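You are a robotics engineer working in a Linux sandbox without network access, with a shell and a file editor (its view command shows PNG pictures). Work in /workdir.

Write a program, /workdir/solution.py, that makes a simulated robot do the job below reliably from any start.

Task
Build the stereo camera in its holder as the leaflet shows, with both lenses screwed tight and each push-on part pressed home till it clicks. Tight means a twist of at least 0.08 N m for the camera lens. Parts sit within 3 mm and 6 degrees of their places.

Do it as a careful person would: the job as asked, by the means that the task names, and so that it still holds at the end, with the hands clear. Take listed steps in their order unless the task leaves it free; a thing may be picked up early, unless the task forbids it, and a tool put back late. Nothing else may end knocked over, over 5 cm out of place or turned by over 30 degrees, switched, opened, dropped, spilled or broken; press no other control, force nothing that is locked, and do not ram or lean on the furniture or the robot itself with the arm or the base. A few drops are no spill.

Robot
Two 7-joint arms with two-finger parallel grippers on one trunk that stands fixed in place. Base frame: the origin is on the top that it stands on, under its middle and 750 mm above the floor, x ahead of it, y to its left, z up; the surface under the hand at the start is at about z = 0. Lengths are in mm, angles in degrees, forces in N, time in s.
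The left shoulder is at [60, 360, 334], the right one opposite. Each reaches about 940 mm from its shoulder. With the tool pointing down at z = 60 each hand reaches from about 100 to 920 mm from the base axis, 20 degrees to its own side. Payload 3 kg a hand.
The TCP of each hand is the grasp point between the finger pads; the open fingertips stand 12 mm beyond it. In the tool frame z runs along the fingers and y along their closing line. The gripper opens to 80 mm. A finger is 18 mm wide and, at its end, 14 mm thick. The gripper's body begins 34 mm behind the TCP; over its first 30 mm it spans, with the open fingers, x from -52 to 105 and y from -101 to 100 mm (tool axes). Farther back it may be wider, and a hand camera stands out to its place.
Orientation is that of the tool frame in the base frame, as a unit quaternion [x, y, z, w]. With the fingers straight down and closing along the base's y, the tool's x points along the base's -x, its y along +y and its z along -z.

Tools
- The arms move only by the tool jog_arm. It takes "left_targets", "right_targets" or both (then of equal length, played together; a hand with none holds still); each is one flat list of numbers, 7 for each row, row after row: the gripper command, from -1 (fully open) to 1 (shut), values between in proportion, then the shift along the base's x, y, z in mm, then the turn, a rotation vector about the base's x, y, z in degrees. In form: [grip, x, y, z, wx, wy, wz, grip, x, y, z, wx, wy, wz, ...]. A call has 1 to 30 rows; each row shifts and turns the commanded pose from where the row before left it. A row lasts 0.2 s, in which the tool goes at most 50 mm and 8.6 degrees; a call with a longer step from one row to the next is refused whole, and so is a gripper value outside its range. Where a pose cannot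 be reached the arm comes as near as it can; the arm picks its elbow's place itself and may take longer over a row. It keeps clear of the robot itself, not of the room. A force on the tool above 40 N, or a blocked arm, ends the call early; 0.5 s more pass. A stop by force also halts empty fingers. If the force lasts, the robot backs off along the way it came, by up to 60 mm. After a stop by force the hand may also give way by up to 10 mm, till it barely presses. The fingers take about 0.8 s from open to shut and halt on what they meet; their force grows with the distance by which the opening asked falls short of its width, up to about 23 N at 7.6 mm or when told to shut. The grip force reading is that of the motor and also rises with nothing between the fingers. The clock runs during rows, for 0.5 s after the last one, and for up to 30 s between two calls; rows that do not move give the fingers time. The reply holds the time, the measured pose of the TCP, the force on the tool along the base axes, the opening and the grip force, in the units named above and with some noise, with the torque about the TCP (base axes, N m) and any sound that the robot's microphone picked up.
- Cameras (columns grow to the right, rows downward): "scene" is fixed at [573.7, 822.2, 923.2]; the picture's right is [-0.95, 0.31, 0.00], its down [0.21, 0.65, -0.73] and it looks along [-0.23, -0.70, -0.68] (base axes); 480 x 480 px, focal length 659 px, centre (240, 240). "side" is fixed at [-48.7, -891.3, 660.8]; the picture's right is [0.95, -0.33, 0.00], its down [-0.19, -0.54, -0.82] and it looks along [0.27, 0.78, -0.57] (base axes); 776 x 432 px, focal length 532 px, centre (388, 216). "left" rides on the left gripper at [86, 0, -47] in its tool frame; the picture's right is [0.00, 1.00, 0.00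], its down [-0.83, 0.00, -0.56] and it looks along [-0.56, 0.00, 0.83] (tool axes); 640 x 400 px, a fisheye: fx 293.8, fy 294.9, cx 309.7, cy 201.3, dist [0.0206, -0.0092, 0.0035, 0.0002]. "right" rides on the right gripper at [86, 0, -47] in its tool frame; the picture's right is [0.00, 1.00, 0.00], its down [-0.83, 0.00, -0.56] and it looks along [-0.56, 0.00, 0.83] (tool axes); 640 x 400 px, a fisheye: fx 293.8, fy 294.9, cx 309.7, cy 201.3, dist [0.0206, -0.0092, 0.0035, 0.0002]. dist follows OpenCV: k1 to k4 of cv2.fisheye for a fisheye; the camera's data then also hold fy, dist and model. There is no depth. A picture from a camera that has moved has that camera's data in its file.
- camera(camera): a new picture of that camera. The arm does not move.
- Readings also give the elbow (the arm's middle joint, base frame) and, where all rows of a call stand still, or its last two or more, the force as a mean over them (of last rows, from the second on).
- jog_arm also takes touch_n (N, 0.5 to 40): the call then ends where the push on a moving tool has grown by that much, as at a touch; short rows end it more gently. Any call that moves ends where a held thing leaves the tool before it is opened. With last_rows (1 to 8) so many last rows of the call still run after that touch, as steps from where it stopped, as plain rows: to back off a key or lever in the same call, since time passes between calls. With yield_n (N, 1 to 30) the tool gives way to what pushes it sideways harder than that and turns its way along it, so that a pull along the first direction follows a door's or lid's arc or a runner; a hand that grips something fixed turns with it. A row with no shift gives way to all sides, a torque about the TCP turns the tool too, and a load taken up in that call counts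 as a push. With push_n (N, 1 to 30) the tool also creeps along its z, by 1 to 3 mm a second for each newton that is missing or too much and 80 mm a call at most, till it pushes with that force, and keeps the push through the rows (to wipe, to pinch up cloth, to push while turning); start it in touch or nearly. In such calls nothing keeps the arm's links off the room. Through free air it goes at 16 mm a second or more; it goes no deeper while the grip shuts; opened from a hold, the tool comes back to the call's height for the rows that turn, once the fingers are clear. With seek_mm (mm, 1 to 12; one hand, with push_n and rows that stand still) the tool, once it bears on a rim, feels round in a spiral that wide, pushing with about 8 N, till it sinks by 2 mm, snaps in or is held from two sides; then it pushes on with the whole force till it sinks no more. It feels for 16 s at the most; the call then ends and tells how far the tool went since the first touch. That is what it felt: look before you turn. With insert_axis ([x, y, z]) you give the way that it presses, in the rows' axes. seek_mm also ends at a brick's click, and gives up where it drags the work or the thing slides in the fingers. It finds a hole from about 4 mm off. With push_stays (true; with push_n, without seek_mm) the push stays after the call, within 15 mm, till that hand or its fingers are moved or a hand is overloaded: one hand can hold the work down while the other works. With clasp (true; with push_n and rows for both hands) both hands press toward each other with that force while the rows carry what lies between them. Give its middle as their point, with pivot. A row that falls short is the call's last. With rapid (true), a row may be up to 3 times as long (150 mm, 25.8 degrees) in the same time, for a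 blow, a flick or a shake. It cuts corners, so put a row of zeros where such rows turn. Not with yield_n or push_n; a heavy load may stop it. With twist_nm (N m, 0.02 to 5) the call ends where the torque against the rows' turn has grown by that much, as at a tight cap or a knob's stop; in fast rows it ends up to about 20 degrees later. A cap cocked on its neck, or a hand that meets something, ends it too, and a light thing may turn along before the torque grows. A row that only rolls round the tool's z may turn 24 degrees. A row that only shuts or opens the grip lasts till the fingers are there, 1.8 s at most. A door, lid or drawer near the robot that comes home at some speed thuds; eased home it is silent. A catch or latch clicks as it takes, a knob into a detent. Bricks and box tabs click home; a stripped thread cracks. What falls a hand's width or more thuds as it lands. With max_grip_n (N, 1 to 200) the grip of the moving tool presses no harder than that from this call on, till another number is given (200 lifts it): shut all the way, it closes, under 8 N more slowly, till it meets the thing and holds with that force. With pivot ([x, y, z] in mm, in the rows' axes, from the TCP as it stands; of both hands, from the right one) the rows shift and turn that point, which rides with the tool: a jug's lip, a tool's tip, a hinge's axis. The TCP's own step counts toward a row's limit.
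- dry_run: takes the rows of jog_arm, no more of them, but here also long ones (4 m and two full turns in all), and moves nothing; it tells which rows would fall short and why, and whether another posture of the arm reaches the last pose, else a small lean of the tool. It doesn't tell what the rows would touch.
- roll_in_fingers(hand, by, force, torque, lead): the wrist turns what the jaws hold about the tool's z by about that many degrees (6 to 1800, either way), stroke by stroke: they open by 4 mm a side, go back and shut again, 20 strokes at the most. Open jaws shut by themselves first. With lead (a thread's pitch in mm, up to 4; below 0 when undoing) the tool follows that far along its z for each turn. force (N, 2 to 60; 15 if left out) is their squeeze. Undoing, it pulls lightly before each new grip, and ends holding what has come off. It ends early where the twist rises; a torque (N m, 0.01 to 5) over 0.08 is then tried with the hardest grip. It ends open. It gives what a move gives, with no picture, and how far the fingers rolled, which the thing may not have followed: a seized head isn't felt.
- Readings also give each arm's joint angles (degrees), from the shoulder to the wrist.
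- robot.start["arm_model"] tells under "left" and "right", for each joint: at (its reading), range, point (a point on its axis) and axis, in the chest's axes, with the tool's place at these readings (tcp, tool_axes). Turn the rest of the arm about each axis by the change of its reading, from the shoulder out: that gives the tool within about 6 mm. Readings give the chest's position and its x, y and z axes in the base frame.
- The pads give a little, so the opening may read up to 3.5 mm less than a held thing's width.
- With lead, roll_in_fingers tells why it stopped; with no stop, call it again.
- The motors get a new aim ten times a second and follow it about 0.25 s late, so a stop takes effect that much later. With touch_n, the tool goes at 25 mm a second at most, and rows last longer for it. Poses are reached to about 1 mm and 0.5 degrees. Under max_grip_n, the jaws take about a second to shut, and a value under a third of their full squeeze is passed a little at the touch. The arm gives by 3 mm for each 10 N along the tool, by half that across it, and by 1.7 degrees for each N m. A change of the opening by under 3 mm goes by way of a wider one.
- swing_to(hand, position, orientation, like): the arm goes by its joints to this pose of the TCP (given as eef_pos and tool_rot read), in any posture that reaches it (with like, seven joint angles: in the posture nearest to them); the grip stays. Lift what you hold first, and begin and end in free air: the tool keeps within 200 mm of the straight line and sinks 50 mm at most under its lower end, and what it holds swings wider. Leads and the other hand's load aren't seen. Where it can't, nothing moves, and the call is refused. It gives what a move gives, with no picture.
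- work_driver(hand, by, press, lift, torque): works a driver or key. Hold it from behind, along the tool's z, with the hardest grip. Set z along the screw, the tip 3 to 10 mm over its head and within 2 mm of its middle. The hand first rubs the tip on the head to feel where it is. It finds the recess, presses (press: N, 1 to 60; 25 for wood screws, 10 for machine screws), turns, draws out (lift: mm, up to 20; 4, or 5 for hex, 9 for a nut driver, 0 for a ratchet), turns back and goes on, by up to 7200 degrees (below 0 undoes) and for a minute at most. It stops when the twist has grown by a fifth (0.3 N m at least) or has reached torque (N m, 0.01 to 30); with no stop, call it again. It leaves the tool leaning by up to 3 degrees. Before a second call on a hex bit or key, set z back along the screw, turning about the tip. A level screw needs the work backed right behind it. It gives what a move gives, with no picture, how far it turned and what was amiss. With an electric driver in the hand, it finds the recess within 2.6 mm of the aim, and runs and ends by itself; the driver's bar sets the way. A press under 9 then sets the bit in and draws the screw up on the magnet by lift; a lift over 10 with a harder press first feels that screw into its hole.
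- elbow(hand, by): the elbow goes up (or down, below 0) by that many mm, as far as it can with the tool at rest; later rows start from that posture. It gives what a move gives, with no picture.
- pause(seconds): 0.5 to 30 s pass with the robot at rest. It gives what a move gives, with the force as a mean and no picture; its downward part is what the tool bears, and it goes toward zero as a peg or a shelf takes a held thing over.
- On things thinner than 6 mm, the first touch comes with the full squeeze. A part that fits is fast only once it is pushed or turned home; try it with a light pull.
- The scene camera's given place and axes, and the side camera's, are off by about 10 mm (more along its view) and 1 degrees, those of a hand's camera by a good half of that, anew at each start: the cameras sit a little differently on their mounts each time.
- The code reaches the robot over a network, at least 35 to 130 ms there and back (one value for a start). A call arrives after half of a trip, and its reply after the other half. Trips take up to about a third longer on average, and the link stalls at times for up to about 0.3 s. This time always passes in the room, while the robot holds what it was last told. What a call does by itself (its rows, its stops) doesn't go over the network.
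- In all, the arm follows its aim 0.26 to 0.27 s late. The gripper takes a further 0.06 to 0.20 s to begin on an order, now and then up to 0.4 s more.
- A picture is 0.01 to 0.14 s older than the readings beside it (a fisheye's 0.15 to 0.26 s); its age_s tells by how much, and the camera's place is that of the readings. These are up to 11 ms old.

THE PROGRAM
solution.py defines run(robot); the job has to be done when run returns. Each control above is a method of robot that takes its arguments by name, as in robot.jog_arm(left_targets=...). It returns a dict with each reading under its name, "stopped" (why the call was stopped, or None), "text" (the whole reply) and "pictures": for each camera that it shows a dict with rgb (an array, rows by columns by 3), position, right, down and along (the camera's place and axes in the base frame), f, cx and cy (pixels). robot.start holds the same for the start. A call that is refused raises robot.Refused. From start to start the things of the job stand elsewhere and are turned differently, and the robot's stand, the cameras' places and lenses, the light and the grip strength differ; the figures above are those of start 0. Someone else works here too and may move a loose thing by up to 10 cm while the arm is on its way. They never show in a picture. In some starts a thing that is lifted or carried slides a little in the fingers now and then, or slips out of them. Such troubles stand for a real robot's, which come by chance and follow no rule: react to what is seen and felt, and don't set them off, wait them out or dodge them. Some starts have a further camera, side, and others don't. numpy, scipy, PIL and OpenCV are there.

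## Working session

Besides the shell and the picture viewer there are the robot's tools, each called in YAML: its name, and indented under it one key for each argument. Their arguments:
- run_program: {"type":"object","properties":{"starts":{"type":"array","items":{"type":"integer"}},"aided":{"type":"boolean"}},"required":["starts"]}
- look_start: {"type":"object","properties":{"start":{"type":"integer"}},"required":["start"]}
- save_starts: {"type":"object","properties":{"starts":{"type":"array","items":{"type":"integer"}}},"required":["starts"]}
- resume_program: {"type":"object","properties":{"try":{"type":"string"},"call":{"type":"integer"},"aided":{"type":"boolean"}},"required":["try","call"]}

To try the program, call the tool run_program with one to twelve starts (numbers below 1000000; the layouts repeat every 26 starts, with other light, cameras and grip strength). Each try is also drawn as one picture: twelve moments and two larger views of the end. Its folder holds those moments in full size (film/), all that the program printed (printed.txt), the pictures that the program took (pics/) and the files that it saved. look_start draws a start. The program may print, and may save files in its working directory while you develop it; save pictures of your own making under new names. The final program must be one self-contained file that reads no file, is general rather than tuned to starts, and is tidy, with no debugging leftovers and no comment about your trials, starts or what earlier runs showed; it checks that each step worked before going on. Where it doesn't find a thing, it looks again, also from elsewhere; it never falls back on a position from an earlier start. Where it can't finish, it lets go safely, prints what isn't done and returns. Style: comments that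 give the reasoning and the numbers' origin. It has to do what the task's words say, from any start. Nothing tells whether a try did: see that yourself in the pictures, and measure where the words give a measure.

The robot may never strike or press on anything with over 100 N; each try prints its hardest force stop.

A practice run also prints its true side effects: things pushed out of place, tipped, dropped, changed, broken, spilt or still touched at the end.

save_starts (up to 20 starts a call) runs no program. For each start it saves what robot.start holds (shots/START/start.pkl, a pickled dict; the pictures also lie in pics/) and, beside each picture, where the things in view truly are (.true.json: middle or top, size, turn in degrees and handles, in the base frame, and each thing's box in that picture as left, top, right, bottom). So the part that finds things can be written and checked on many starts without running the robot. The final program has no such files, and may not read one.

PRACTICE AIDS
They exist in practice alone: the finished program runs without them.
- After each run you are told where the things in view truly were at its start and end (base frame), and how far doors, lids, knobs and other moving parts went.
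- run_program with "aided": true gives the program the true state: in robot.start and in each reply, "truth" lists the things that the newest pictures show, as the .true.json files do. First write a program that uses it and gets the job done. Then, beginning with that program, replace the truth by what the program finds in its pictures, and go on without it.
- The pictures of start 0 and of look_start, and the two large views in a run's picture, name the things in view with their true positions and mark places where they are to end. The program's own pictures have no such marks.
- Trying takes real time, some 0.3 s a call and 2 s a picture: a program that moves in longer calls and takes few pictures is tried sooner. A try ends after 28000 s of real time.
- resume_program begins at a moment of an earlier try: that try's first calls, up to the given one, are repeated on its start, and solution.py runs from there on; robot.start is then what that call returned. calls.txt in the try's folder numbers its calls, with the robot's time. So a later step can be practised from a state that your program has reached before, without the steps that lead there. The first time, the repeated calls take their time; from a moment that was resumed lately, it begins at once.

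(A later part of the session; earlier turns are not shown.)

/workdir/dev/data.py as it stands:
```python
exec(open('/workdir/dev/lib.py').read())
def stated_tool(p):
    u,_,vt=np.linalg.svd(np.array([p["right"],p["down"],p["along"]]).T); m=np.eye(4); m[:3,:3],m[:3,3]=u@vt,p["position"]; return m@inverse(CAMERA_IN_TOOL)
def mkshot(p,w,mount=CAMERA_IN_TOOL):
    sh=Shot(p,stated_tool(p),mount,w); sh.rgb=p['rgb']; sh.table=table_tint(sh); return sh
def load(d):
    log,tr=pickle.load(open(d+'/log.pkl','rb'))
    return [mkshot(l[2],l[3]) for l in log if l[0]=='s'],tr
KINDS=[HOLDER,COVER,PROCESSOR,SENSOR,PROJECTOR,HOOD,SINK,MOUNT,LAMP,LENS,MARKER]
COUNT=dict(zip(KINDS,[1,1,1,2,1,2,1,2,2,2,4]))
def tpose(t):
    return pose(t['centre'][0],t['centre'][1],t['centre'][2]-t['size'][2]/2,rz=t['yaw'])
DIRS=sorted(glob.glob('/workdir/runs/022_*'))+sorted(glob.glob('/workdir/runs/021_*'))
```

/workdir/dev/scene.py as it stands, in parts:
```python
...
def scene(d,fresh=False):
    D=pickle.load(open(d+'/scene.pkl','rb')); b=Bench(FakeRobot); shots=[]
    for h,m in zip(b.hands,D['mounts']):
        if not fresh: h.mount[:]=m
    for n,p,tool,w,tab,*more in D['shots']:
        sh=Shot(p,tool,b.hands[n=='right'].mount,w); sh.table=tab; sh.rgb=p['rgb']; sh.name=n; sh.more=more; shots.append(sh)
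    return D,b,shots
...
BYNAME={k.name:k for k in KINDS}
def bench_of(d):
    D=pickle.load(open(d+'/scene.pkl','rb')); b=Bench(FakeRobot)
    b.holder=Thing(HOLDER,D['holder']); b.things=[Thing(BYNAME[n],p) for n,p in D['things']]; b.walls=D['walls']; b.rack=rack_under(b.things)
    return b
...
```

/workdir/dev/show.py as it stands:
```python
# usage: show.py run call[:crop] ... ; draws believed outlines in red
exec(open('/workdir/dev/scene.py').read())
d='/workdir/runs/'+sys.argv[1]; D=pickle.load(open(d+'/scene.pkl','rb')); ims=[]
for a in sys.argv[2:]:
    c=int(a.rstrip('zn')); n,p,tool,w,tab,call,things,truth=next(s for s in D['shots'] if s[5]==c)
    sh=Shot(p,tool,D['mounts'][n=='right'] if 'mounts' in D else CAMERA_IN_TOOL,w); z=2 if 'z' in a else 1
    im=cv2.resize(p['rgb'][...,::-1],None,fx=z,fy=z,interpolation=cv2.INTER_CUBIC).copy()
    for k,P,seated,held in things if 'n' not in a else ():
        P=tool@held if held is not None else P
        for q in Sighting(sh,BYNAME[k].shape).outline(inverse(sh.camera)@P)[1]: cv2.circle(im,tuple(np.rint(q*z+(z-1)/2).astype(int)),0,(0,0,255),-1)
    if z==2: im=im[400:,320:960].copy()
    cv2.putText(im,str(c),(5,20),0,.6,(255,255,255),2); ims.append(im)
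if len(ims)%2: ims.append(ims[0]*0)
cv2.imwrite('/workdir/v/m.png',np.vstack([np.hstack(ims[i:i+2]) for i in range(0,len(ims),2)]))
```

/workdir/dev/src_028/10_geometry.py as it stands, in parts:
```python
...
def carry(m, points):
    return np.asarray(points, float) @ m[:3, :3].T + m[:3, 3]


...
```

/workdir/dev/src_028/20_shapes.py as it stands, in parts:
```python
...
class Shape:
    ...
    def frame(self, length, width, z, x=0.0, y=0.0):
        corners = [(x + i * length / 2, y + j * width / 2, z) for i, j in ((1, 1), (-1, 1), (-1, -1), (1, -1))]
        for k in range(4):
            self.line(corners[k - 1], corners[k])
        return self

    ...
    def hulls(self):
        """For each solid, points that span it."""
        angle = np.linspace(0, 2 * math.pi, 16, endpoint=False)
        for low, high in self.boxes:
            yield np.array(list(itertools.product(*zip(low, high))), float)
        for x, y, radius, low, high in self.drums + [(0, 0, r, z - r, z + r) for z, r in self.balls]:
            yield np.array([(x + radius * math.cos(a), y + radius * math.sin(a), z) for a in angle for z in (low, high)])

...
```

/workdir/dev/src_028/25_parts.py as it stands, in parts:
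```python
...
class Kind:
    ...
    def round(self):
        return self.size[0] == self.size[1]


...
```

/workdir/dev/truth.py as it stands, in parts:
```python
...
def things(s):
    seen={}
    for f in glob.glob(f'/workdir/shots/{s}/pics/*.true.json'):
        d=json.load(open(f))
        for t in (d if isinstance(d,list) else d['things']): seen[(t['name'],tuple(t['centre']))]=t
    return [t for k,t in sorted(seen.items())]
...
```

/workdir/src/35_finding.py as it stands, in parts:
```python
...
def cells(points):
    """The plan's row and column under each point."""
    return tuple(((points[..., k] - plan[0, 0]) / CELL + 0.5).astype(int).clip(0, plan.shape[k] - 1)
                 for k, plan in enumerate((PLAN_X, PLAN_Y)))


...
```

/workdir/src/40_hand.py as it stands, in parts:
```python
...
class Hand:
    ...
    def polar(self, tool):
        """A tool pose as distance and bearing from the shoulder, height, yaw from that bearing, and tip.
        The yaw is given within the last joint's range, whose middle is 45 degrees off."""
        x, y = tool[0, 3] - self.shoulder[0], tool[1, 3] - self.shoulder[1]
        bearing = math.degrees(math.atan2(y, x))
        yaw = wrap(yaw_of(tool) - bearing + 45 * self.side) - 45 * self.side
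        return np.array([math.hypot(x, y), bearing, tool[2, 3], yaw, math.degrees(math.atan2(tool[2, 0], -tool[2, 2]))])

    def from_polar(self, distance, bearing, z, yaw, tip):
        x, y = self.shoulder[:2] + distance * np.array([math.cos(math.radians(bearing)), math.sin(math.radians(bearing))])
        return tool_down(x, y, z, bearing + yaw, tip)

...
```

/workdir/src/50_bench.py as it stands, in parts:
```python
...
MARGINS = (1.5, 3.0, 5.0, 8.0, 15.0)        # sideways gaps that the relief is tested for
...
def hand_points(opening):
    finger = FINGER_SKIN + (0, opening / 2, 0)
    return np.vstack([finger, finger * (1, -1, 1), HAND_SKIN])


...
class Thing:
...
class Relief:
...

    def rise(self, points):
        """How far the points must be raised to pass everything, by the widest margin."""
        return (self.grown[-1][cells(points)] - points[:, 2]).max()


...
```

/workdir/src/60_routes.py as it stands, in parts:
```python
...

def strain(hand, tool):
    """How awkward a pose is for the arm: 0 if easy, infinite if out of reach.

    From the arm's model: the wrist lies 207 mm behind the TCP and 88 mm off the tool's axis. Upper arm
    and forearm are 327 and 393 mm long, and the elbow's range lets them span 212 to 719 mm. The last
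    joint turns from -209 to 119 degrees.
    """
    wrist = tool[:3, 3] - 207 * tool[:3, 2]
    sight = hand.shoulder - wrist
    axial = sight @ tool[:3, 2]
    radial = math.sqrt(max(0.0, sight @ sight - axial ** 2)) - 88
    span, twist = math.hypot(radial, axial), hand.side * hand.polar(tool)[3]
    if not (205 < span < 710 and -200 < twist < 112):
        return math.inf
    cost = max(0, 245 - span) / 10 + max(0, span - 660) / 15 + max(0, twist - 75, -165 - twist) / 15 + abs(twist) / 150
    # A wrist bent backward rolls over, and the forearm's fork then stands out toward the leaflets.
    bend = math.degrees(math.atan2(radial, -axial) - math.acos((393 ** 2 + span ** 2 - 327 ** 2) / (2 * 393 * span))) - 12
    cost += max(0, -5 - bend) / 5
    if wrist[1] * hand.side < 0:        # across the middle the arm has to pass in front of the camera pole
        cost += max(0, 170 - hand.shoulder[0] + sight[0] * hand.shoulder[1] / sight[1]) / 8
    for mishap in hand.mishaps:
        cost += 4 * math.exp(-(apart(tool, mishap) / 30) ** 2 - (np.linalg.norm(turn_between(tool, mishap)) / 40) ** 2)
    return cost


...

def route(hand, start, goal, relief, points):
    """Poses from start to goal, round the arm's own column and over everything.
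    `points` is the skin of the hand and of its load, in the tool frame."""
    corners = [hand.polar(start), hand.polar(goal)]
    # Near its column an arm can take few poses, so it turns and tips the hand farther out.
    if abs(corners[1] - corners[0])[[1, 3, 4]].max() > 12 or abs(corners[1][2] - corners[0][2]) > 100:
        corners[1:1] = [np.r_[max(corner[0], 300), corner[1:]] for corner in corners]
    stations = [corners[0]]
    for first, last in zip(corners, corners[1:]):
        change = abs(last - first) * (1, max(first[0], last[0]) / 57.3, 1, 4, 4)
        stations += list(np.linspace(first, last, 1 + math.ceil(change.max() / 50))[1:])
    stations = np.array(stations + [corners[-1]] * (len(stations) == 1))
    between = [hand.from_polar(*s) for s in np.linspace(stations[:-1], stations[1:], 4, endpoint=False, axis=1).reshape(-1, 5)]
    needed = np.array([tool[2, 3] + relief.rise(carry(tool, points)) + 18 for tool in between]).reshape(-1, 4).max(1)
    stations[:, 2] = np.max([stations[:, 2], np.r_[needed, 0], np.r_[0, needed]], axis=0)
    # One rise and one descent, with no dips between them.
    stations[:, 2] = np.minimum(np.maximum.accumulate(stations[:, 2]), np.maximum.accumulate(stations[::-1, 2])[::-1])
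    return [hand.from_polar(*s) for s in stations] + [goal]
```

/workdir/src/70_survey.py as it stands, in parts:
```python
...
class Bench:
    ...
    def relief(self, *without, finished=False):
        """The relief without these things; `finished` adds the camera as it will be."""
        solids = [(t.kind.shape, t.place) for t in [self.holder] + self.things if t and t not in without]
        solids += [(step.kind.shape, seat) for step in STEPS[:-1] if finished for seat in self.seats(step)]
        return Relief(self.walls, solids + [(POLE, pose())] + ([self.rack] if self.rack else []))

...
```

```bash
cd /workdir && python dev/tab.py 030 2 | cut -c1-260; grep -h PROBE runs/030_*/spy.txt | sort | uniq -c; grep -h -B2 "SLID" runs/030_*/spy.txt | cut -c1-150
```

```text
processor module 12 gap 0.1±0.2 off rms 0.50 max 0.8 stalls [12] seeks 0 clicks [ 0 12] | fit z 0.7±0.4 tilt max 2.3 share min 0.76
pattern projector 12 gap 0.8±0.7 off rms 0.71 max 1.2 stalls [12] seeks 0 clicks [ 0 12] | fit z 1.6±0.5 tilt max 1.6 share min 0.84
      159 > r y7 t15 s0 h24 o10 c0.3 sunk [ 0.7 -0.3 -0.4  0. ] refit [-0.6  0.4  0.8 -0.   0.8] truth [0.1 0.3 0.2] fit [ 0.2  0.1  2.  -0.1  0.1] 0.97
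      160  l y29 t48 s8 h24 o10 c4.3 sunk [3.2 0.1 0.3 0. ] refit [-0.   0.4  1.  -0.1  0.9] truth [ 0.2  0.  -0.1] fit [ 0.2  0.2  2.5  0.1 -0.8] 0.99
      164  l y20 t48 s0 h24 o10 c2.7 sunk [ 0.8 -0.1 -0.4  0. ] refit [-0.1  0.2  0.6 -0.   1. ] truth [ 0.1  0.3 -0.2] fit [0.1 0.5 2.3 0.  0.1] 0.96
      166  l y-3 t30 s0 h24 o10 c1.0 sunk [ 0.5 -0.3  0.8  0. ] refit [0.5 0.3 0.8 0.1 0.7] truth [ 0.4  0.3 -0.3] fit [-0.7 -0.5  1.9  0.2 -0.5] 0.98
      173  l y14 t30 s0 h24 o10 c1.1 sunk [ 0.5  0.5 -0.6  0. ] refit [-0.   0.2  0.6  0.   0.8] truth [-0.1 -0.1  0.1] fit [-0.3 -0.1  2.1 -0.1 -0.5] 0.97
heat sink 12 gap 0.2±0.4 off rms 1.11 max 2.7 stalls [5 4 3] seeks 3 clicks [12] | fit z 0.9±0.5 tilt max 3.6 share min 0.57
      158 > r y7 t15 s0 h16 o10 c0.6 sunk [-0.5  1.5  1.   2. ] refit [-0.1  0.2  0.7 -0.   0.8] truth [ 0.3  0.2 -0.6] fit [-0.1  0.7  1.9 -0.5  0.9] 0.86
      160  y140 t-30 s0 h17 o10 c2.2 sunk [ 0.3 -2.1 -1.7  2. ] refit [-1.1  0.7  0.8  0.1  0.9] truth [ 0.9 -0.2 -0.3] fit [ 0.7  0.   0.8 -3.5 -0.5] 0.57
      164  y-72 t-30 s0 h17 o10 c1.8 sunk [ 0.7  0.7 -0.   2. ] refit [ 0.6 -0.4  0.6 -0.   0.9] truth [-0.5  0.1  0.9] fit [ 0.1  0.1  0.6 -0.2  0. ] 0.93
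      166  l y-3 t30 s0 h17 o10 c1.3 sunk [ 0.3  0.8 -0.3  0. ] refit [-0.3  0.1  0.1  0.1  0.9] truth [ 0.1 -0.5 -0.2] fit [ 0.1  0.5  1.8 -0.4 -0.7] 0.99
image sensor 20 gap 0.6±0.7 off rms 0.76 max 1.5 stalls [20] seeks 0 clicks [20] | fit z 0.5±0.3 tilt max 3.1 share min 0.88
lens mount 18 gap 0.1±0.3 off rms 0.55 max 0.9 stalls [18] seeks 0 clicks [18] | fit z 0.2±0.4 tilt max 1.2 share min 0.85
camera lens 16 gap 0.1±0.2 off rms 0.67 max 1.2 stalls [16] seeks 0 clicks [16] | fit z 0.2±0.5 tilt max 1.3 share min 0.78
camera cover 8 gap -0.0±0.1 off rms 0.31 max 0.5 stalls [6 1 1] seeks 1 clicks [0 8] | fit z 0.5±0.3 tilt max 0.5 share min 0.79
      156  l y-22 t0 s0 h36 o10 c0.1 sunk [-0.1  0.2 -0.2  2. ] refit [0. 0. 0. 0. 0.] truth [-0.6  0.   0.1] fit [-0.8  0.2  1.  -0.2  0.2] 0.95
work lamp 16 gap 0.4±1.0 off rms 0.61 max 1.2 stalls [ 0  0 16] seeks 15 clicks [ 0 16] | fit z 0.6±0.7 tilt max 2.0 share min 0.79
      156 > l y-5 t0 s0 h14 o10 c0.3 sunk [ 0.6 -0.3  0.1  2. ] refit [0.2 0.3 0.8 0.  0.9] truth [0.2 0.  0.2] fit [ 0.1 -0.   0.2  0.2 -0.4] 0.98
      156 > r y3 t40 s0 h17 o10 c2.6 sunk [ 0.1  0.5 -0.2  2. ] refit [-0.2  0.2  0.1 -0.2  0.9] truth [ 28.9 -33.3  50.4] fit [-0.2  0.1  0.5  0.1 -0.6] 0.91
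      158 > l y-5 t0 s0 h14 o10 c0.3 sunk [0.  0.1 0.1 2. ] refit [ 0.3 -0.2  0.4  0.1  0.9] truth [-0.2 -0.6  0.3] fit [ 0.2 -0.3  0.3  0.2 -0.8] 1.0
      158  r y18 t48 s8 h24 o10 c5.7 sunk [ 1.3 -0.1  0.3  2. ] refit [ 0.1 -0.2  0.6 -0.1  0.9] truth [ 24.6 -17.2  59.8] fit [-0.3  0.2  2.5 -0.5 -1.8] 0.79
      159 l y-5 t-15 s0 h16 o10 c0.6 sunk [ 0.5  0.  -0.1  2. ] refit [-0.2 -0.1 -0.1 -0.3  1. ] truth [ -39.4 -158.8   92.7] fit [ 0.2 -0.   0.3 -0.1  0.1] 0.94
      159  r y18 t48 s8 h24 o10 c5.7 sunk [-0.6  0.   0.9  2. ] refit [-0.5  0.5  0.7 -0.4  0.9] truth [1.7 0.4 0.5] fit [-0.  -0.   1.5  0.3 -0.7] 1.0
      161 > l y-5 t0 s0 h14 o10 c0.3 sunk [ 0.  -0.1  0.2  2. ] refit [-0.2  0.3  0.1 -0.   0.9] truth [ 0.1  0.3 -0.4] fit [ 0.1  0.3 -0.1 -0.4  0.1] 1.0
      161 l y-8 t-15 s0 h16 o10 c0.6 sunk [ 0.1 -0.3 -0.5  2. ] refit [-0.1  0.6  0.   0.   0.9] truth [-54.6 -17.9  37. ] fit [0.3 0.1 0.3 0.1 0.4] 0.93
      162  y-10 t-15 s0 h16 o10 c0.7 sunk [ 0.7 -1.1  0.2  2. ] refit [0.1 0.3 0.1 0.3 0.9] truth [ 0.4 -0.1 -0. ] fit [-0.2  0.3  0.6 -0.8  1.1] 0.94
      162  y-44 t-15 s0 h16 o10 c0.8 sunk [-0.  -0.2 -0.   2. ] refit [-0.  -0.1  0.3  0.1  0.9] truth [-54.9  15.8  37.1] fit [ 0.2  0.3  0.2 -0.2  0.3] 0.94
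      163 > r y0 t40 s0 h17 o10 c2.1 sunk [-0.   0.3 -1.1  2. ] refit [-0.2 -0.5  0.2 -0.1  0.9] truth [ 84.2  86.4 171. ] fit [ 0.1  0.3 -0.1 -0.2  2. ] 0.95
      163 > l y0 t40 s0 h17 o10 c2.1 sunk [-0.3  0.5  0.1  2. ] refit [ 0.2 -0.2  0.2  0.1  0.9] truth [-1.4 -0.1  1.8] fit [-0.1  0.4 -0.3 -0.8 -1. ] 0.98
      164  > r y5 t0 s0 h14 o10 c0.5 sunk [ 3.7  0.2 -0.7  2. ] refit [-0.5 -0.1 -0.1 -0.   0.9] truth [ 0.2  0.2 -0.2] fit [0.2 0.3 1.2 0.2 0.7] 0.83
      164  y-55 t-30 s0 h17 o10 c2.2 sunk [-0.1 -0.1 -0.1  2. ] refit [-0.   0.5  0.4  0.2  0.8] truth [-36.8  33.5  43.6] fit [ 0.2  0.1  0.3 -0.1  0.4] 0.97
      166  > r y5 t0 s0 h14 o10 c0.3 sunk [ 0.9 -0.3 -0.7  2. ] refit [-0.8  0.4  0.6 -0.3  0.9] truth [241.  118.4  76.8] fit [ 0.1 -0.3  0.5 -0.2 -0.8] 0.96
      166  l y-8 t55 s8 h23 o10 c6.4 sunk [ 0.   0.1 -0.6  2. ] refit [-0.3  0.4  0.6 -0.1  0.9] truth [0.7 0.1 0.2] fit [ 0.  -0.   1.5  0.3  0.1] 1.0
lens hood 14 gap 0.9±0.7 off rms 0.73 max 1.7 stalls [11  1  2] seeks 2 clicks [ 0 14] | fit z 0.2±0.3 tilt max 0.3 share min 0.94
      161 > r y0 t30 s0 h22 o10 c1.3 sunk [ 0.2 -0.5  1.   2. ] refit [ 0.8  1.   0.1 -0.1  0.9] truth [ 90.9 -75.4  99.9] fit [-0.3 -0.3  0.3  0.  -0.3] 0.96
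      162  l y-77 t0 s0 h22 o10 c0.9 sunk [-0.6 -1.4  1.   2. ] refit [-0.2 -0.5  0.1  0.2  1. ] truth [-105.5  104.5   41.6] fit [-0.1 -0.  -0.1  0.2  0.2] 0.94
tracking marker 31 gap 0.0±0.2 off rms 0.96 max 2.8 stalls [31] seeks 0 clicks [31] | fit z 0.4±0.4 tilt max 1.5 share min 0.87
      161 > r y8 t30 s0 h29 o10 c3.3 sunk [0.1 1.4 0.7 0. ] refit [ 0.3  0.2  0.1 -0.1  0.9] truth [0.2 0.5 0. ] fit [ 0.   0.2  1.9 -0.6  0.1] 0.87
      1    # PROBE in at -0.5999999999999998 1.0392304845413265
      2    # PROBE in at -0.6000000000000005 -1.039230484541326
      1    # PROBE in at -1.2 1.4695761589768238e-16
     20    # PROBE in at 0.0 0.0
      2    # PROBE in at 0.6000000000000001 1.0392304845413263
      1    # PROBE in at 0.7416407864998739 2.282535639108368
      3    # PROBE in at 1.2 0.0
      1    # PROBE in at 1.9416407864998737 1.4106846055019355
   # truth in hand [ 91.89 -75.78 100.71] tilt 0 yaw 5
   # load [-8.52 -0.1  15.63] [ 0.   -0.34  0.  ] share 0.97 unmoved 0.33
   # SLID [-8.52 -0.1  15.63]
--
   # truth in hand [ 1.07 -0.21  0.5 ] tilt 0 yaw 86
   # load [-2.79  0.06  2.13] [-0.    7.02  0.  ] share 0.81 unmoved 0.35
   # SLID [-2.79  0.06  2.13]
--
   # truth in hand [ 0.61 -0.69 -1.49] tilt 0 yaw 86
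   # load [-1.96  0.1  -0.13] [0.   5.87 0.  ] share 0.87 unmoved 0.43
   # SLID [-1.96  0.1  -0.13]
--
   # truth in hand [ 0.2   0.   -0.06] tilt 1 yaw -69
   # load [ 2.2   0.04 -1.39] [ 0.   -0.88  0.  ] share 0.93 unmoved 0.67
   # SLID [ 2.2   0.04 -1.39]
--
   # truth in hand [ 0.08 -0.1   2.9 ] tilt 1 yaw -0
   # load [0.21 0.   3.15] [-0.   -1.08 -0.  ] share 0.75 unmoved 0.19
   # SLID [0.21 0.   3.15]
--
   # truth in hand [-1.44 -0.05  1.78] tilt 3 yaw -74
   # load [-2.14  0.02  1.78] [0.   2.01 0.  ] share 1.00 unmoved 0.30
   # SLID [-2.14  0.02  1.78]
--
   # truth in hand [ 0.19 -0.24  3.71] tilt 1 yaw -0
   # load [0.6  0.02 3.28] [ 0.   -0.86 -0.  ] share 0.96 unmoved 0.18
   # SLID [0.6  0.02 3.28]
--
   # truth in hand [ 0.24  0.16 -0.2 ] tilt 0 yaw 78
   # load [ 1.88 -0.12 -2.88] [ 0.   -1.75 -0.  ] share 0.92 unmoved 0.16
   # SLID [ 1.88 -0.12 -2.88]
```

```bash
cd /workdir && cat > /tmp/t.py <<'EOF'
import glob,re
for d in sorted(glob.glob('/workdir/runs/030_*')):
    L=open(d+'/spy.txt').read().split('\n')
    for i,l in enumerate(L):
        if '# SLID' in l:
            p=[x for x in L[:i] if '# PLAN' in x][-1]; b=[x for x in L[:i] if '# bias' in x][-1]; s=[x for x in L[i:] if '# sunk' in x][0]
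            print(d[-3:],L[i-3].split()[0],re.sub(r'\[.*?\]','',p)[10:],'\n   ',b[4:],L[i-1][4:],'\n   ',L[i-2][4:],s[4:])
EOF
python /tmp/t.py; python dev/show.py 030_start160 190z 190zn
```

```text
158 461 lens hood  r y2 t30 s0 h22 o16 c1.0 > r y0 t30 s0 h22 o10 c1.3  
     bias [ 0.63  0.04 -0.58] [-0.   -0.24 -0.  ] share 0.97  load [-8.52 -0.1  15.63] [ 0.   -0.34  0.  ] share 0.97 unmoved 0.33 
     truth in hand [ 91.89 -75.78 100.71] tilt 0 yaw 5  sunk gap 1.11 off [-0.21  0.09] stalls 0
158 558 tracking marker  r y-53 t0 s0 h29 o16 c0.4 > r y24 t0 s0 h29 o16 c0.2 > l y3 t0 s0 h29 o16 c0.0 > l y25 t0 s0 h29 o10 c1.0  
     bias [ 0.86 -0.08 -0.67] [-0.    0.07 -0.  ] share 0.78  load [-2.79  0.06  2.13] [-0.    7.02  0.  ] share 0.81 unmoved 0.35 
     truth in hand [ 1.07 -0.21  0.5 ] tilt 0 yaw 86  sunk gap 0.13 off [ 0.52 -0.19] stalls 0
158 614 tracking marker  r y-59 t0 s0 h29 o16 c0.4 > r y24 t0 s0 h29 o10 c0.2  
     bias [ 0.55 -0.05 -0.68] [0.  0.2 0. ] share 0.65  load [-1.96  0.1  -0.13] [0.   5.87 0.  ] share 0.87 unmoved 0.43 
     truth in hand [ 0.61 -0.69 -1.49] tilt 0 yaw 86  sunk gap 0.04 off [ 0.27 -0.25] stalls 0
160 105 pattern projector  l y38 t48 s8 h24 o16 c4.7 > l y29 t48 s8 h24 o10 c4.3  
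     bias [-0.53  0.19 -0.02] [-0.    0.29 -0.  ] share 0.70  load [ 2.2   0.04 -1.39] [ 0.   -0.88  0.  ] share 0.93 unmoved 0.67 
     truth in hand [ 0.2   0.   -0.06] tilt 1 yaw -69  sunk gap 3.18 off [0.15 0.26] stalls 0
163 215 lens mount  r y-34 t0 s0 h14 o16 c0.5 > r y-55 t0 s0 h14 o10 c0.7  
     bias [ 0.12  0.06 -0.08] [ 0.  -0.5 -0. ] share 0.89  load [0.21 0.   3.15] [-0.   -1.08 -0.  ] share 0.75 unmoved 0.19 
     truth in hand [ 0.08 -0.1   2.9 ] tilt 1 yaw -0  sunk gap -0.04 off [0.21 0.23] stalls 0
163 417 work lamp  l y86 t40 s0 h17 o16 c3.4 > l y0 t40 s0 h17 o10 c2.1  
     bias [ 0.87  0.11 -0.02] [0.   0.42 0.  ] share 1.00  load [-2.14  0.02  1.78] [0.   2.01 0.  ] share 1.00 unmoved 0.30 
     truth in hand [-1.44 -0.05  1.78] tilt 3 yaw -74  sunk gap -0.33 off [0.51 0.14] stalls 2
164 184 image sensor  l y0 t0 s0 h14 o16 c0.3 > l y61 t0 s0 h14 o10 c0.7  
     bias [-0.25  0.34 -0.25] [ 0.   -0.13 -0.  ] share 0.97  load [0.6  0.02 3.28] [ 0.   -0.86 -0.  ] share 0.96 unmoved 0.18 
     truth in hand [ 0.19 -0.24  3.71] tilt 1 yaw -0  sunk gap 1.33 off [0.46 0.07] stalls 0
164 406 work lamp  r y-20 t0 s0 h14 o16 c0.4 > r y5 t0 s0 h14 o10 c0.5  
     bias [0.73 0.01 1.29] [-0.   -0.22 -0.  ] share 0.08  load [ 1.88 -0.12 -2.88] [ 0.   -1.75 -0.  ] share 0.92 unmoved 0.16 
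     truth in hand [ 0.24  0.16 -0.2 ] tilt 0 yaw 78  sunk gap 3.73 off [ 0.17 -0.68] stalls 2
```

View /workdir/v/m.png

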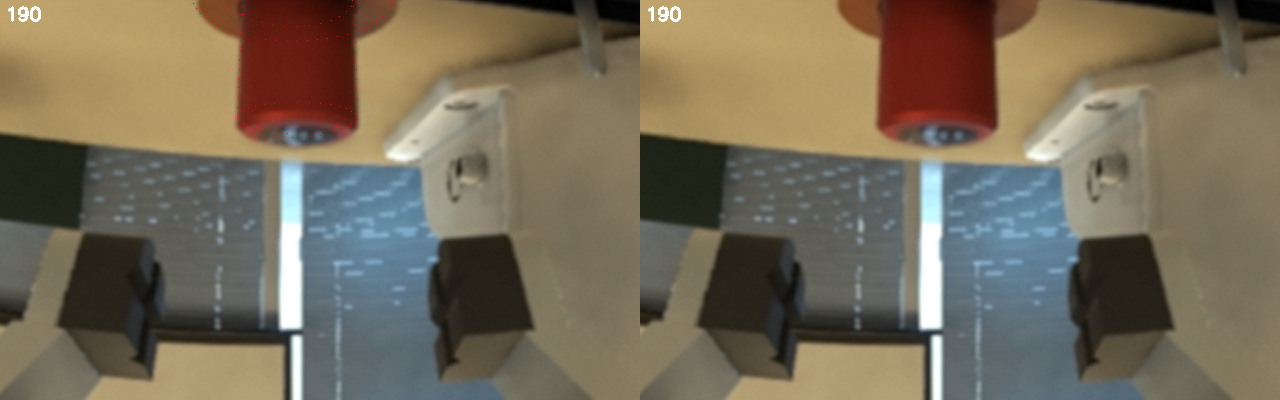

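```bash
cd /workdir && cat dev/vplan.py; cat > /tmp/t.py <<'EOF'
exec(open('/workdir/dev/scene.py').read())
import glob
# height of the load along each carry of run 030, from the states saved with the pictures
H=[]
for d in sorted(glob.glob('/workdir/runs/030_*')):
    D=pickle.load(open(d+'/scene.pkl','rb')); S=D['shots']; b=bench_of(d); out=[]
    for i,s in enumerate(S):
        h=[k for k,t in enumerate(s[6]) if t[3] is not None]
        if not h or i+1>=len(S) or S[i+1][3]<3 or not any(t[3] is not None for t in S[i+1][6]): continue
        b.things=[Thing(BYNAME[n],p,se,held=he) for n,p,se,he in s[6]]; load=b.things[h[0]]; hand=b.hands[s[0]=='right']
        pts=np.vstack([hand_points(round(s[3])),carry(load.held,np.vstack([load.kind.shape.points,*load.kind.shape.hulls()]))])
        w=route(hand,s[2],S[i+1][2],b.relief(load),pts); z=[(t@load.held)[2,3] for t in w]
        out.append('%s %d/%d/%d'%(load.kind.name.split()[-1][:4],z[0],max(z),z[-1])); H.append((z[0],max(z)-z[-1]))
    print(d[-3:],' '.join(out))
print(np.percentile(H,[25,50,75,90,100],axis=0).T)
EOF
python /tmp/t.py
```

```text
exec(open('/workdir/dev/scene.py').read())
import time
def reach(self,s):
    pts=carry(s.tool,hand_points(s.opening)); return np.linalg.norm(pts[:,None,:2]-COLUMNS,axis=2).min()>=103
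Planner.reachable=reach
for d in sys.argv[1:]:
    b=bench_of(d); P=Planner(b); out=[]; t0=time.time(); nrel=0
    def show(tag,thing,plan): out.append(tag+'%s%s: '%(thing.kind.name.split()[-1],thing.place[:2,3].round())+' > '.join(map(fmt,plan[1:]))+' via %s'%plan[2].place[:2,3].round())
    for st in STEPS:
        if st.kind is LENS:
            for t in b.loose(LAMP,HOOD):
                while P.shut_in_later(t):
                    th,plan=t,P.aside(t)
                    if plan is P.NO_PLAN: th,plan=P.unblock(t)
                    if plan is P.NO_PLAN: out.append('!! shut in %s'%t.place[:2,3].round()); break
                    show('EARLY ',th,plan); th.place=plan[2].place; nrel+=1
        for _ in range(12):
            seats=b.empty_seats(st)
            if not seats: break
            try: thing,plan=P.next_move(st.kind,seats)
            except Trouble as e:
                things=b.loose(st.kind); out.append('!!%s %s'%(e,[t.place[:2,3].round() for t in things])); thing=things[0]; thing.place=seats.pop(); thing.seated=True; continue
            nrel+=len(plan)>3
            if plan[0]>6 or thing.kind is not st.kind: show('',thing,plan)
            thing.place=plan[2].place; thing.seated=len(plan)==3
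    print(d[-7:],b.holder.place[:2,3].round(),'%.0fs'%(time.time()-t0),'relays',nrel); [print('    ',o) for o in out]; sys.stdout.flush()
156 modu 18/63/43 proj 18/63/53 sink 18/82/80 sens 30/82/61 sens 18/64/64 moun 53/79/60 moun 18/63/63 lens 34/65/63 lens 34/65/63 cove 19/99/95 lamp 34/99/76 lamp 19/137/76 hood 29/99/98 hood 18/99/98 mark 38/73/72 mark 51/103/71 mark 103/103/70 mark 47/226/70 mark 34/86/70
158 modu 18/63/40 proj 18/63/55 sink 18/82/79 sens 18/82/59 sens 27/63/63 moun 51/82/61 moun 18/63/60 lens 34/65/63 lens 34/65/62 cove 44/99/97 lamp 34/99/79 lamp 18/171/77 hood 19/99/96 hood 26/99/97 mark 37/73/70 mark 60/103/69 mark 103/103/69 mark 60/103/73 mark 34/83/70
159 modu 18/63/42 proj 28/63/56 sink 18/82/79 sens 29/82/60 sens 18/63/62 moun 18/82/61 moun 51/63/62 lens 53/65/62 lens 34/65/62 cove 34/99/95 lamp 45/99/79 lamp 283/283/78 hood 30/99/96 hood 18/99/97 mark 42/73/71 mark 43/85/71 mark 60/103/70 mark 34/86/71
160 modu 18/328/43 proj 366/418/56 sink 406/406/80
161 modu 18/63/43 proj 18/63/54 sink 18/82/81 sens 26/82/62 sens 18/63/62 moun 29/82/62 moun 53/63/61 lens 34/65/62 lens 34/65/63 cove 18/99/96 lamp 25/82/77 lamp 47/99/77 hood 30/99/95 hood 27/99/97 mark 60/103/71 mark 34/73/71 mark 103/103/71 mark 60/103/69 mark 34/87/71
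162 modu 35/63/42 proj 31/63/53 sink 18/82/78 sens 28/63/63 sens 31/82/59 moun 29/63/60 moun 18/90/62 lens 34/65/64 lens 34/74/64 cove 98/100/98 lamp 33/99/79 lamp 21/99/78 hood 30/99/97 hood 18/103/97 hood 18/103/96 mark 34/73/71 mark 40/73/70 mark 60/103/73 mark 34/84/70
163 modu 18/62/40 proj 28/63/55 sink 346/394/79 sens 23/63/62 sens 18/82/61 moun 18/63/63 moun 53/82/65 lens 34/65/63 lens 34/82/61 cove 37/99/92 lamp 44/99/76 lamp 18/91/78
164 modu 18/63/43 proj 18/392/54 sink 18/181/82 sens 28/82/62 sens 18/63/63 moun 51/63/62 moun 18/63/60 lens 34/65/63 lens 34/65/63 cove 31/99/95 lamp 42/99/78 lamp 38/99/76 hood 18/99/96 hood 20/99/95 mark 37/76/71 mark 34/85/69 mark 60/73/70 mark 34/103/70
165 modu 18/63/40 proj 28/63/54 sink 18/82/82
166 modu 369/369/42 proj 18/102/55 sink 26/108/79 sens 34/109/62 sens 18/165/62 moun 27/133/62 moun 53/74/61 lens 67/67/64 lens 34/65/63 cove 45/99/96 lamp 45/99/77 lamp 418/418/78 hood 29/99/97 hood 18/99/96 mark 34/103/71 mark 34/93/70 mark 60/73/72 mark 34/73/71
169 modu 23/63/43 proj 18/63/54 sink 347/418/80 sens 29/82/63 sens 53/63/61
173 modu 18/62/41 proj 18/63/54 sink 382/418/80 sens 18/63/61 sens 18/82/61 moun 29/82/62 moun 53/63/63
[[ 18.11  32.52  42.7   60.6  418.02]
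 [  2.45   9.04  22.24  48.71 361.2 ]]
```

```bash
cd /workdir && python - <<'EOF'
def sub(f,a,b):
    s=open(f).read(); assert s.count(a)==1,(f,a,s.count(a)); open(f,'w').write(s.replace(a,b))
s=open('src/60_routes.py').read()
i=s.index('def route(')
s=s[:i]+'''def route(hand, start, goal, relief, points, out=300.0, forward=0.0, most_tip=90.0):
    """Poses from start to goal, round the arm's own column and over everything. `points` is the skin of the
    hand and of its load, in the tool frame. The other arguments shape the way's two inner corners."""
    corners = [hand.polar(start), hand.polar(goal)]
    # Near its column an arm can take few poses, so it turns and tips the hand farther out.
    if abs(corners[1] - corners[0])[[1, 3, 4]].max() > 12 or abs(corners[1][2] - corners[0][2]) > 100:
        corners[1:1] = [np.array([max(distance, out), bearing - np.clip(bearing / 2, -forward, forward), z, yaw,
                                  np.clip(tip, -most_tip, most_tip)]) for distance, bearing, z, yaw, tip in corners]
    stations, lengths = [corners[0]], [0.0]
    for first, last in zip(corners, corners[1:]):
        length = (abs(last - first) * (1, max(first[0], last[0]) / 57.3, 1, 4, 4)).max()
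        count = max(math.ceil(length / 50), len(corners) == 2)
        stations += list(np.linspace(first, last, 1 + count)[1:])
        lengths += list(np.linspace(lengths[-1], lengths[-1] + length, 1 + count)[1:])
    stations, needed = np.array(stations), np.zeros(len(stations))
    for k, share in itertools.product(range(len(stations) - 1), (0.0, 0.25, 0.5, 0.75)):
        tool = hand.from_polar(*stations[k] + share * (stations[k + 1] - stations[k]))
        # A stance may be close beside something tall, so the margin to the sides narrows toward both ends.
        gone = lengths[k] + share * (lengths[k + 1] - lengths[k])
        rise = relief.rise(carry(tool, points), MARGINS[0] + min(gone, lengths[-1] - gone) / 3)
        needed[k:k + 2] = np.maximum(needed[k:k + 2], tool[2, 3] + rise + HEADROOM)
    # One rise and one descent, with no dips between them.
    z = np.maximum(stations[:, 2], needed)
    stations[:, 2] = np.minimum(np.maximum.accumulate(z), np.maximum.accumulate(z[::-1])[::-1])
    return [hand.from_polar(*s) for s in stations] + [goal]
'''
s=s.replace('''def strain(hand, tool):''','''HEADROOM = 22.0             # over everything; a part can slide that far down in the fingers and still be held


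def strain(hand, tool):''')
open('src/60_routes.py','w').write(s)
sub('src/50_bench.py','''    def rise(self, points):
        """How far the points must be raised to pass everything, by the widest margin."""
        return (self.grown[-1][cells(points)] - points[:, 2]).max()''','''    def rise(self, points, margin):
        """How far the points must be raised to pass everything by that margin, or by the widest."""
        return (self.grown[np.searchsorted(MARGINS, margin, "right") - 1][cells(points)] - points[:, 2]).max()''')
EOF
cat > /tmp/t.py <<'EOF'
exec(open('/workdir/dev/scene.py').read())
import glob,time
H=[]
V=list(itertools.product((300,250,380),(0,12,25),(90,25)))
for d in sorted(glob.glob('/workdir/runs/030_*')+glob.glob('/workdir/runs/028_*')):
    D=pickle.load(open(d+'/scene.pkl','rb')); S=D['shots']; out=[]
    if 'holder' not in D: continue
    b=bench_of(d)
    for i,s in enumerate(S):
        h=[k for k,t in enumerate(s[6]) if t[3] is not None]
        if h and d[-12:-9].endswith('28') or h and '028_' in d: s=S[i-1][:6]+(s[6],); i-=1
        if not h or i+1>=len(S) or S[i+1][3]<3 or not any(t[3] is not None for t in S[i+1][6]): continue
        b.things=[Thing(BYNAME[n],p,se,held=he) for n,p,se,he in s[6]]; load=b.things[h[0]]; hand=b.hands[s[0]=='right']
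        pts=np.vstack([hand_points(round(s[3])),carry(load.held,np.vstack([load.kind.shape.points,*load.kind.shape.hulls()]))]); R=b.relief(load)
        peak=lambda v: max((t@load.held)[2,3] for t in route(hand,s[2],S[i+1][2],R,pts,*v))
        z=peak(V[0])
        if z>115:
            t=time.time(); r=sorted((round(peak(v)),k) for k,v in enumerate(V))
            print(d[-3:],load.kind.name,hand.name,hand.polar(s[2]).round(),hand.polar(S[i+1][2]).round(),round(z),[(p,V[k]) for p,k in r[:4]],'%.1fs'%(time.time()-t))
EOF
python /tmp/t.py; grep -c "g1.00 .*\(599\|600\|601\)\.[0-9]\]" runs/030_*/spy.txt
```

```text
100 work lamp right [137. -36.  24.  -9.  48.] [340.  56. 102.   3.  48.] 166 [(87, (300, 25, 25)), (87, (250, 25, 25)), (88, (300, 12, 25)), (88, (250, 12, 25))] 0.5s
101 pattern projector left [149.  19.  24.  -5.  48.] [416. -63.  80.  18.  48.] 228 [(84, (250, 0, 25)), (96, (250, 12, 25)), (144, (300, 0, 25)), (144, (300, 12, 25))] 0.5s
101 work lamp left [491. -84.  15.  69.   0.] [388. -61.  94.   1.  -0.] 357 [(103, (300, 12, 90)), (103, (300, 12, 25)), (103, (300, 25, 90)), (103, (300, 25, 25))] 0.4s
103 processor module left [182.  29.  18. -22.  40.] [254. -42.  61.  42.  40.] 160 [(67, (300, 12, 25)), (67, (300, 25, 25)), (72, (300, 0, 25)), (72, (250, 0, 25))] 0.4s
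103 pattern projector left [337.  53.  24.   8.  30.] [255. -42.  79.  -3.  30.] 130 [(62, (250, 0, 25)), (71, (250, 12, 25)), (95, (300, 0, 25)), (95, (300, 12, 25))] 0.4s
105 pattern projector left [300.  32.  76.   5.  30.] [869. -69. 598.  52.   0.] 578 [(578, (300, 0, 90)), (578, (300, 0, 25)), (578, (300, 12, 90)), (578, (300, 12, 25))] 1.0s
116 processor module left [132.  20.  18. -23.  48.] [261. -41.  59.  41.  48.] 182 [(69, (300, 0, 25)), (69, (300, 12, 25)), (69, (300, 25, 25)), (74, (250, 25, 25))] 0.5s
t98 work lamp right [131.  23.  23.   7.  55.] [419.  64. 102. 161.  55.] 312 [(86, (300, 12, 25)), (86, (250, 12, 25)), (90, (300, 25, 25)), (90, (250, 25, 25))] 0.4s
t99 pattern projector left [158.  67.  24.  -7.  48.] [255. -42.  80.  -3.  48.] 211 [(61, (250, 25, 25)), (62, (250, 12, 25)), (64, (250, 0, 25)), (108, (300, 0, 25))] 0.4s
t99 heat sink left [291.  46.  18.  15.  30.] [257. -42.  99.  -3.  30.] 147 [(87, (250, 12, 25)), (87, (250, 25, 25)), (88, (250, 0, 25)), (102, (250, 0, 90))] 0.4s
t99 image sensor left [241.  34.  18. -31.  30.] [309. -52.  81.  52.  30.] 148 [(77, (250, 12, 25)), (77, (250, 25, 25)), (88, (250, 0, 25)), (102, (250, 0, 90))] 0.4s
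t99 image sensor left [198.  15.  18. -17.  30.] [211. -27.  81.  26.  30.] 147 [(67, (250, 0, 90)), (68, (250, 12, 90)), (68, (250, 25, 90)), (68, (250, 25, 25))] 0.3s
156 work lamp right [187. -30.  17.   0.  40.] [340.  56.  94.   3.  40.] 141 [(87, (300, 12, 25)), (87, (300, 25, 25)), (87, (250, 12, 25)), (87, (250, 25, 25))] 0.5s
156 tracking marker right [382. -19.  34.  64.   0.] [409.  65.  99.  25.  -0.] 230 [(230, (300, 0, 90)), (230, (300, 0, 25)), (230, (300, 12, 90)), (230, (300, 12, 25))] 0.4s
158 work lamp right [133. -33.  24. -12.  48.] [347.  57. 102.  18.  48.] 176 [(88, (300, 25, 25)), (88, (250, 25, 25)), (90, (300, 12, 25)), (90, (250, 12, 25))] 0.5s
160 processor module left [289. -75.  16.  53.  16.] [538. -75.  59.  75.  15.] 332 [(64, (300, 12, 90)), (64, (300, 12, 25)), (64, (250, 12, 90)), (64, (250, 12, 25))] 0.3s
160 pattern projector left [158. -98.  24.  39.  48.] [546. -75.  81.  30.  48.] 422 [(383, (250, 25, 25)), (384, (250, 12, 25)), (385, (300, 25, 25)), (391, (300, 25, 90))] 0.4s
163 heat sink left [150. -79.  17.   4.  48.] [414. -63.  97.  18.  48.] 399 [(87, (250, 25, 25)), (174, (250, 25, 90)), (352, (300, 25, 25)), (361, (250, 12, 25))] 0.3s
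164 pattern projector left [143. -83.  24.   8.  48.] [462. -66.  79.  21.  48.] 397 [(330, (250, 25, 25)), (355, (250, 25, 90)), (366, (300, 25, 25)), (380, (250, 0, 25))] 0.4s
164 heat sink right [623.  81.  18.  54. -30.] [355.  57. 100. -72. -30.] 186 [(86, (300, 12, 90)), (86, (300, 12, 25)), (86, (300, 25, 90)), (86, (300, 25, 25))] 0.6s
166 processor module right [339.  75.  15.  45.  -0.] [582.  71.  58. 109.   0.] 373 [(62, (300, 12, 90)), (62, (300, 12, 25)), (62, (250, 12, 90)), (62, (250, 12, 25))] 0.3s
166 image sensor left [246.  39.  18. -64.  40.] [214. -26.  81.  26.  40.] 170 [(70, (300, 0, 25)), (71, (250, 12, 25)), (71, (250, 25, 25)), (72, (250, 0, 25))] 0.4s
166 lens mount left [334.  30.  17. -23.  30.] [213. -27.  79.  27.  31.] 137 [(68, (250, 25, 25)), (69, (250, 0, 25)), (69, (250, 12, 25)), (90, (300, 12, 25))] 0.3s
169 heat sink left [169. -87.  17.  12.  40.] [540. -75.  98.  15.  40.] 422 [(374, (250, 25, 25)), (381, (250, 25, 90)), (387, (250, 12, 25)), (389, (300, 12, 25))] 0.4s
173 heat sink left [176. -93.  18.  33.  40.] [540. -75.  99.  15.  40.] 422 [(388, (250, 12, 25)), (389, (300, 25, 25)), (389, (250, 25, 25)), (391, (380, 25, 25))] 0.4s
runs/030_start156/spy.txt:0
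runs/030_start158/spy.txt:0
runs/030_start159/spy.txt:0
runs/030_start160/spy.txt:1
runs/030_start161/spy.txt:0
runs/030_start162/spy.txt:0
runs/030_start163/spy.txt:0
runs/030_start164/spy.txt:0
runs/030_start165/spy.txt:2
runs/030_start166/spy.txt:0
runs/030_start169/spy.txt:3
runs/030_start173/spy.txt:3
```

```bash
cd /workdir && python - <<'EOF'
def sub(f,a,b):
    s=open(f).read(); assert s.count(a)==1,(f,a,s.count(a)); open(f,'w').write(s.replace(a,b))
sub('src/60_routes.py','points, out=300.0, forward=0.0, most_tip=90.0):','points, ring=(300, 900), forward=0, most_tip=90):')
sub('src/60_routes.py','[max(distance, out), bearing','[np.clip(distance, *ring), bearing')
sub('src/60_routes.py','''

def strain(hand, tool):''','''
# Shapes for a way's inner corners: their distance from the shoulder, their swing to the front, their most tip.
BENDS = list(itertools.product(((300, 900), (250, 900), (210, 900), (250, 330)), (0, 12, 25, 45), (90, 25)))


def strain(hand, tool):''')
s=open('/tmp/t.py').read()
s=s.replace("V=list(itertools.product((300,250,380),(0,12,25),(90,25)))","V=BENDS").replace("[(p,V[k]) for p,k in r[:4]]","[(p,V[k]) for p,k in r[:2]]").replace("if z>115:","if z>220:")
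open('/tmp/t.py','w').write(s)
EOF
python /tmp/t.py; grep -n "def way" -A22 src/70_survey.py
```

```text
101 pattern projector left [149.  19.  24.  -5.  48.] [416. -63.  80.  18.  48.] 228 [(62, ((250, 330), 25, 25)), (65, ((210, 900), 0, 25))] 0.9s
101 work lamp left [491. -84.  15.  69.   0.] [388. -61.  94.   1.  -0.] 357 [(103, ((300, 900), 12, 90)), (103, ((300, 900), 12, 25))] 0.8s
105 pattern projector left [300.  32.  76.   5.  30.] [869. -69. 598.  52.   0.] 578 [(578, ((300, 900), 0, 90)), (578, ((300, 900), 0, 25))] 1.7s
t98 work lamp right [131.  23.  23.   7.  55.] [419.  64. 102. 161.  55.] 312 [(86, ((300, 900), 12, 25)), (86, ((250, 900), 12, 25))] 1.2s
156 tracking marker right [382. -19.  34.  64.   0.] [409.  65.  99.  25.  -0.] 230 [(98, ((250, 330), 0, 90)), (98, ((250, 330), 0, 25))] 0.8s
160 processor module left [289. -75.  16.  53.  16.] [538. -75.  59.  75.  15.] 332 [(64, ((300, 900), 12, 90)), (64, ((300, 900), 12, 25))] 0.7s
160 pattern projector left [158. -98.  24.  39.  48.] [546. -75.  81.  30.  48.] 422 [(346, ((210, 900), 45, 25)), (359, ((210, 900), 45, 90))] 0.8s
163 heat sink left [150. -79.  17.   4.  48.] [414. -63.  97.  18.  48.] 399 [(87, ((250, 900), 25, 25)), (87, ((210, 900), 25, 25))] 0.3s
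164 pattern projector left [143. -83.  24.   8.  48.] [462. -66.  79.  21.  48.] 397 [(61, ((250, 330), 45, 25)), (67, ((210, 900), 25, 25))] 0.4s
166 processor module right [339.  75.  15.  45.  -0.] [582.  71.  58. 109.   0.] 373 [(62, ((300, 900), 12, 90)), (62, ((300, 900), 12, 25))] 0.7s
169 heat sink left [169. -87.  17.  12.  40.] [540. -75.  98.  15.  40.] 422 [(296, ((210, 900), 45, 25)), (329, ((210, 900), 25, 25))] 0.8s
173 heat sink left [176. -93.  18.  33.  40.] [540. -75.  99.  15.  40.] 422 [(358, ((210, 900), 45, 25)), (362, ((210, 900), 45, 90))] 0.8s
46:    def way(self, hand, goal, load=None):
47-        points = hand_points(round(max(hand.opening, 40 * (1 - hand.command))))
48-        if load:
49-            points = np.vstack([points, carry(load.held, np.vstack([load.kind.shape.points, *load.kind.shape.hulls()]))])
50-        return route(hand, hand.tool, goal, self.relief(load), points)
51-
52-    def travel(self, hand, goal, load=None, then=()):
53-        """Takes a hand to a pose, after sending the other one out of the way. Where its present posture
54-        would leave that pose or those in `then` out of reach, it starts afresh from its rest."""
55-        self.make_way_for(hand)
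56-        if then and not hand.could_follow(self.way(hand, goal, load), then):
57-            self.park(hand, load)
58-        hand.follow(self.way(hand, goal, load))
59-
60-    def park(self, hand, load=None):
61-        """Takes a hand to its rest, with the elbow on top: work near a column winds the arm up, and it
62-        doesn't unwind by itself. The postures are those of the arm's model."""
63-        if np.linalg.norm((hand.tool - hand.rest)[:3, 3]) > 20:
64-            hand.follow(self.way(hand, hand.rest, load))
65-        posture = [-hand.rest_bearing, -38.0, 0.0, 113.0, 0.0, 105.0, 0.0]
66-        if not hand.swing(hand.rest, posture):
67-            # With the upper arm upright, the first and third joints unwind against each other on the spot.
68-            upright = hand.from_polar(554, hand.side * 17, 525, 0, 0)
```

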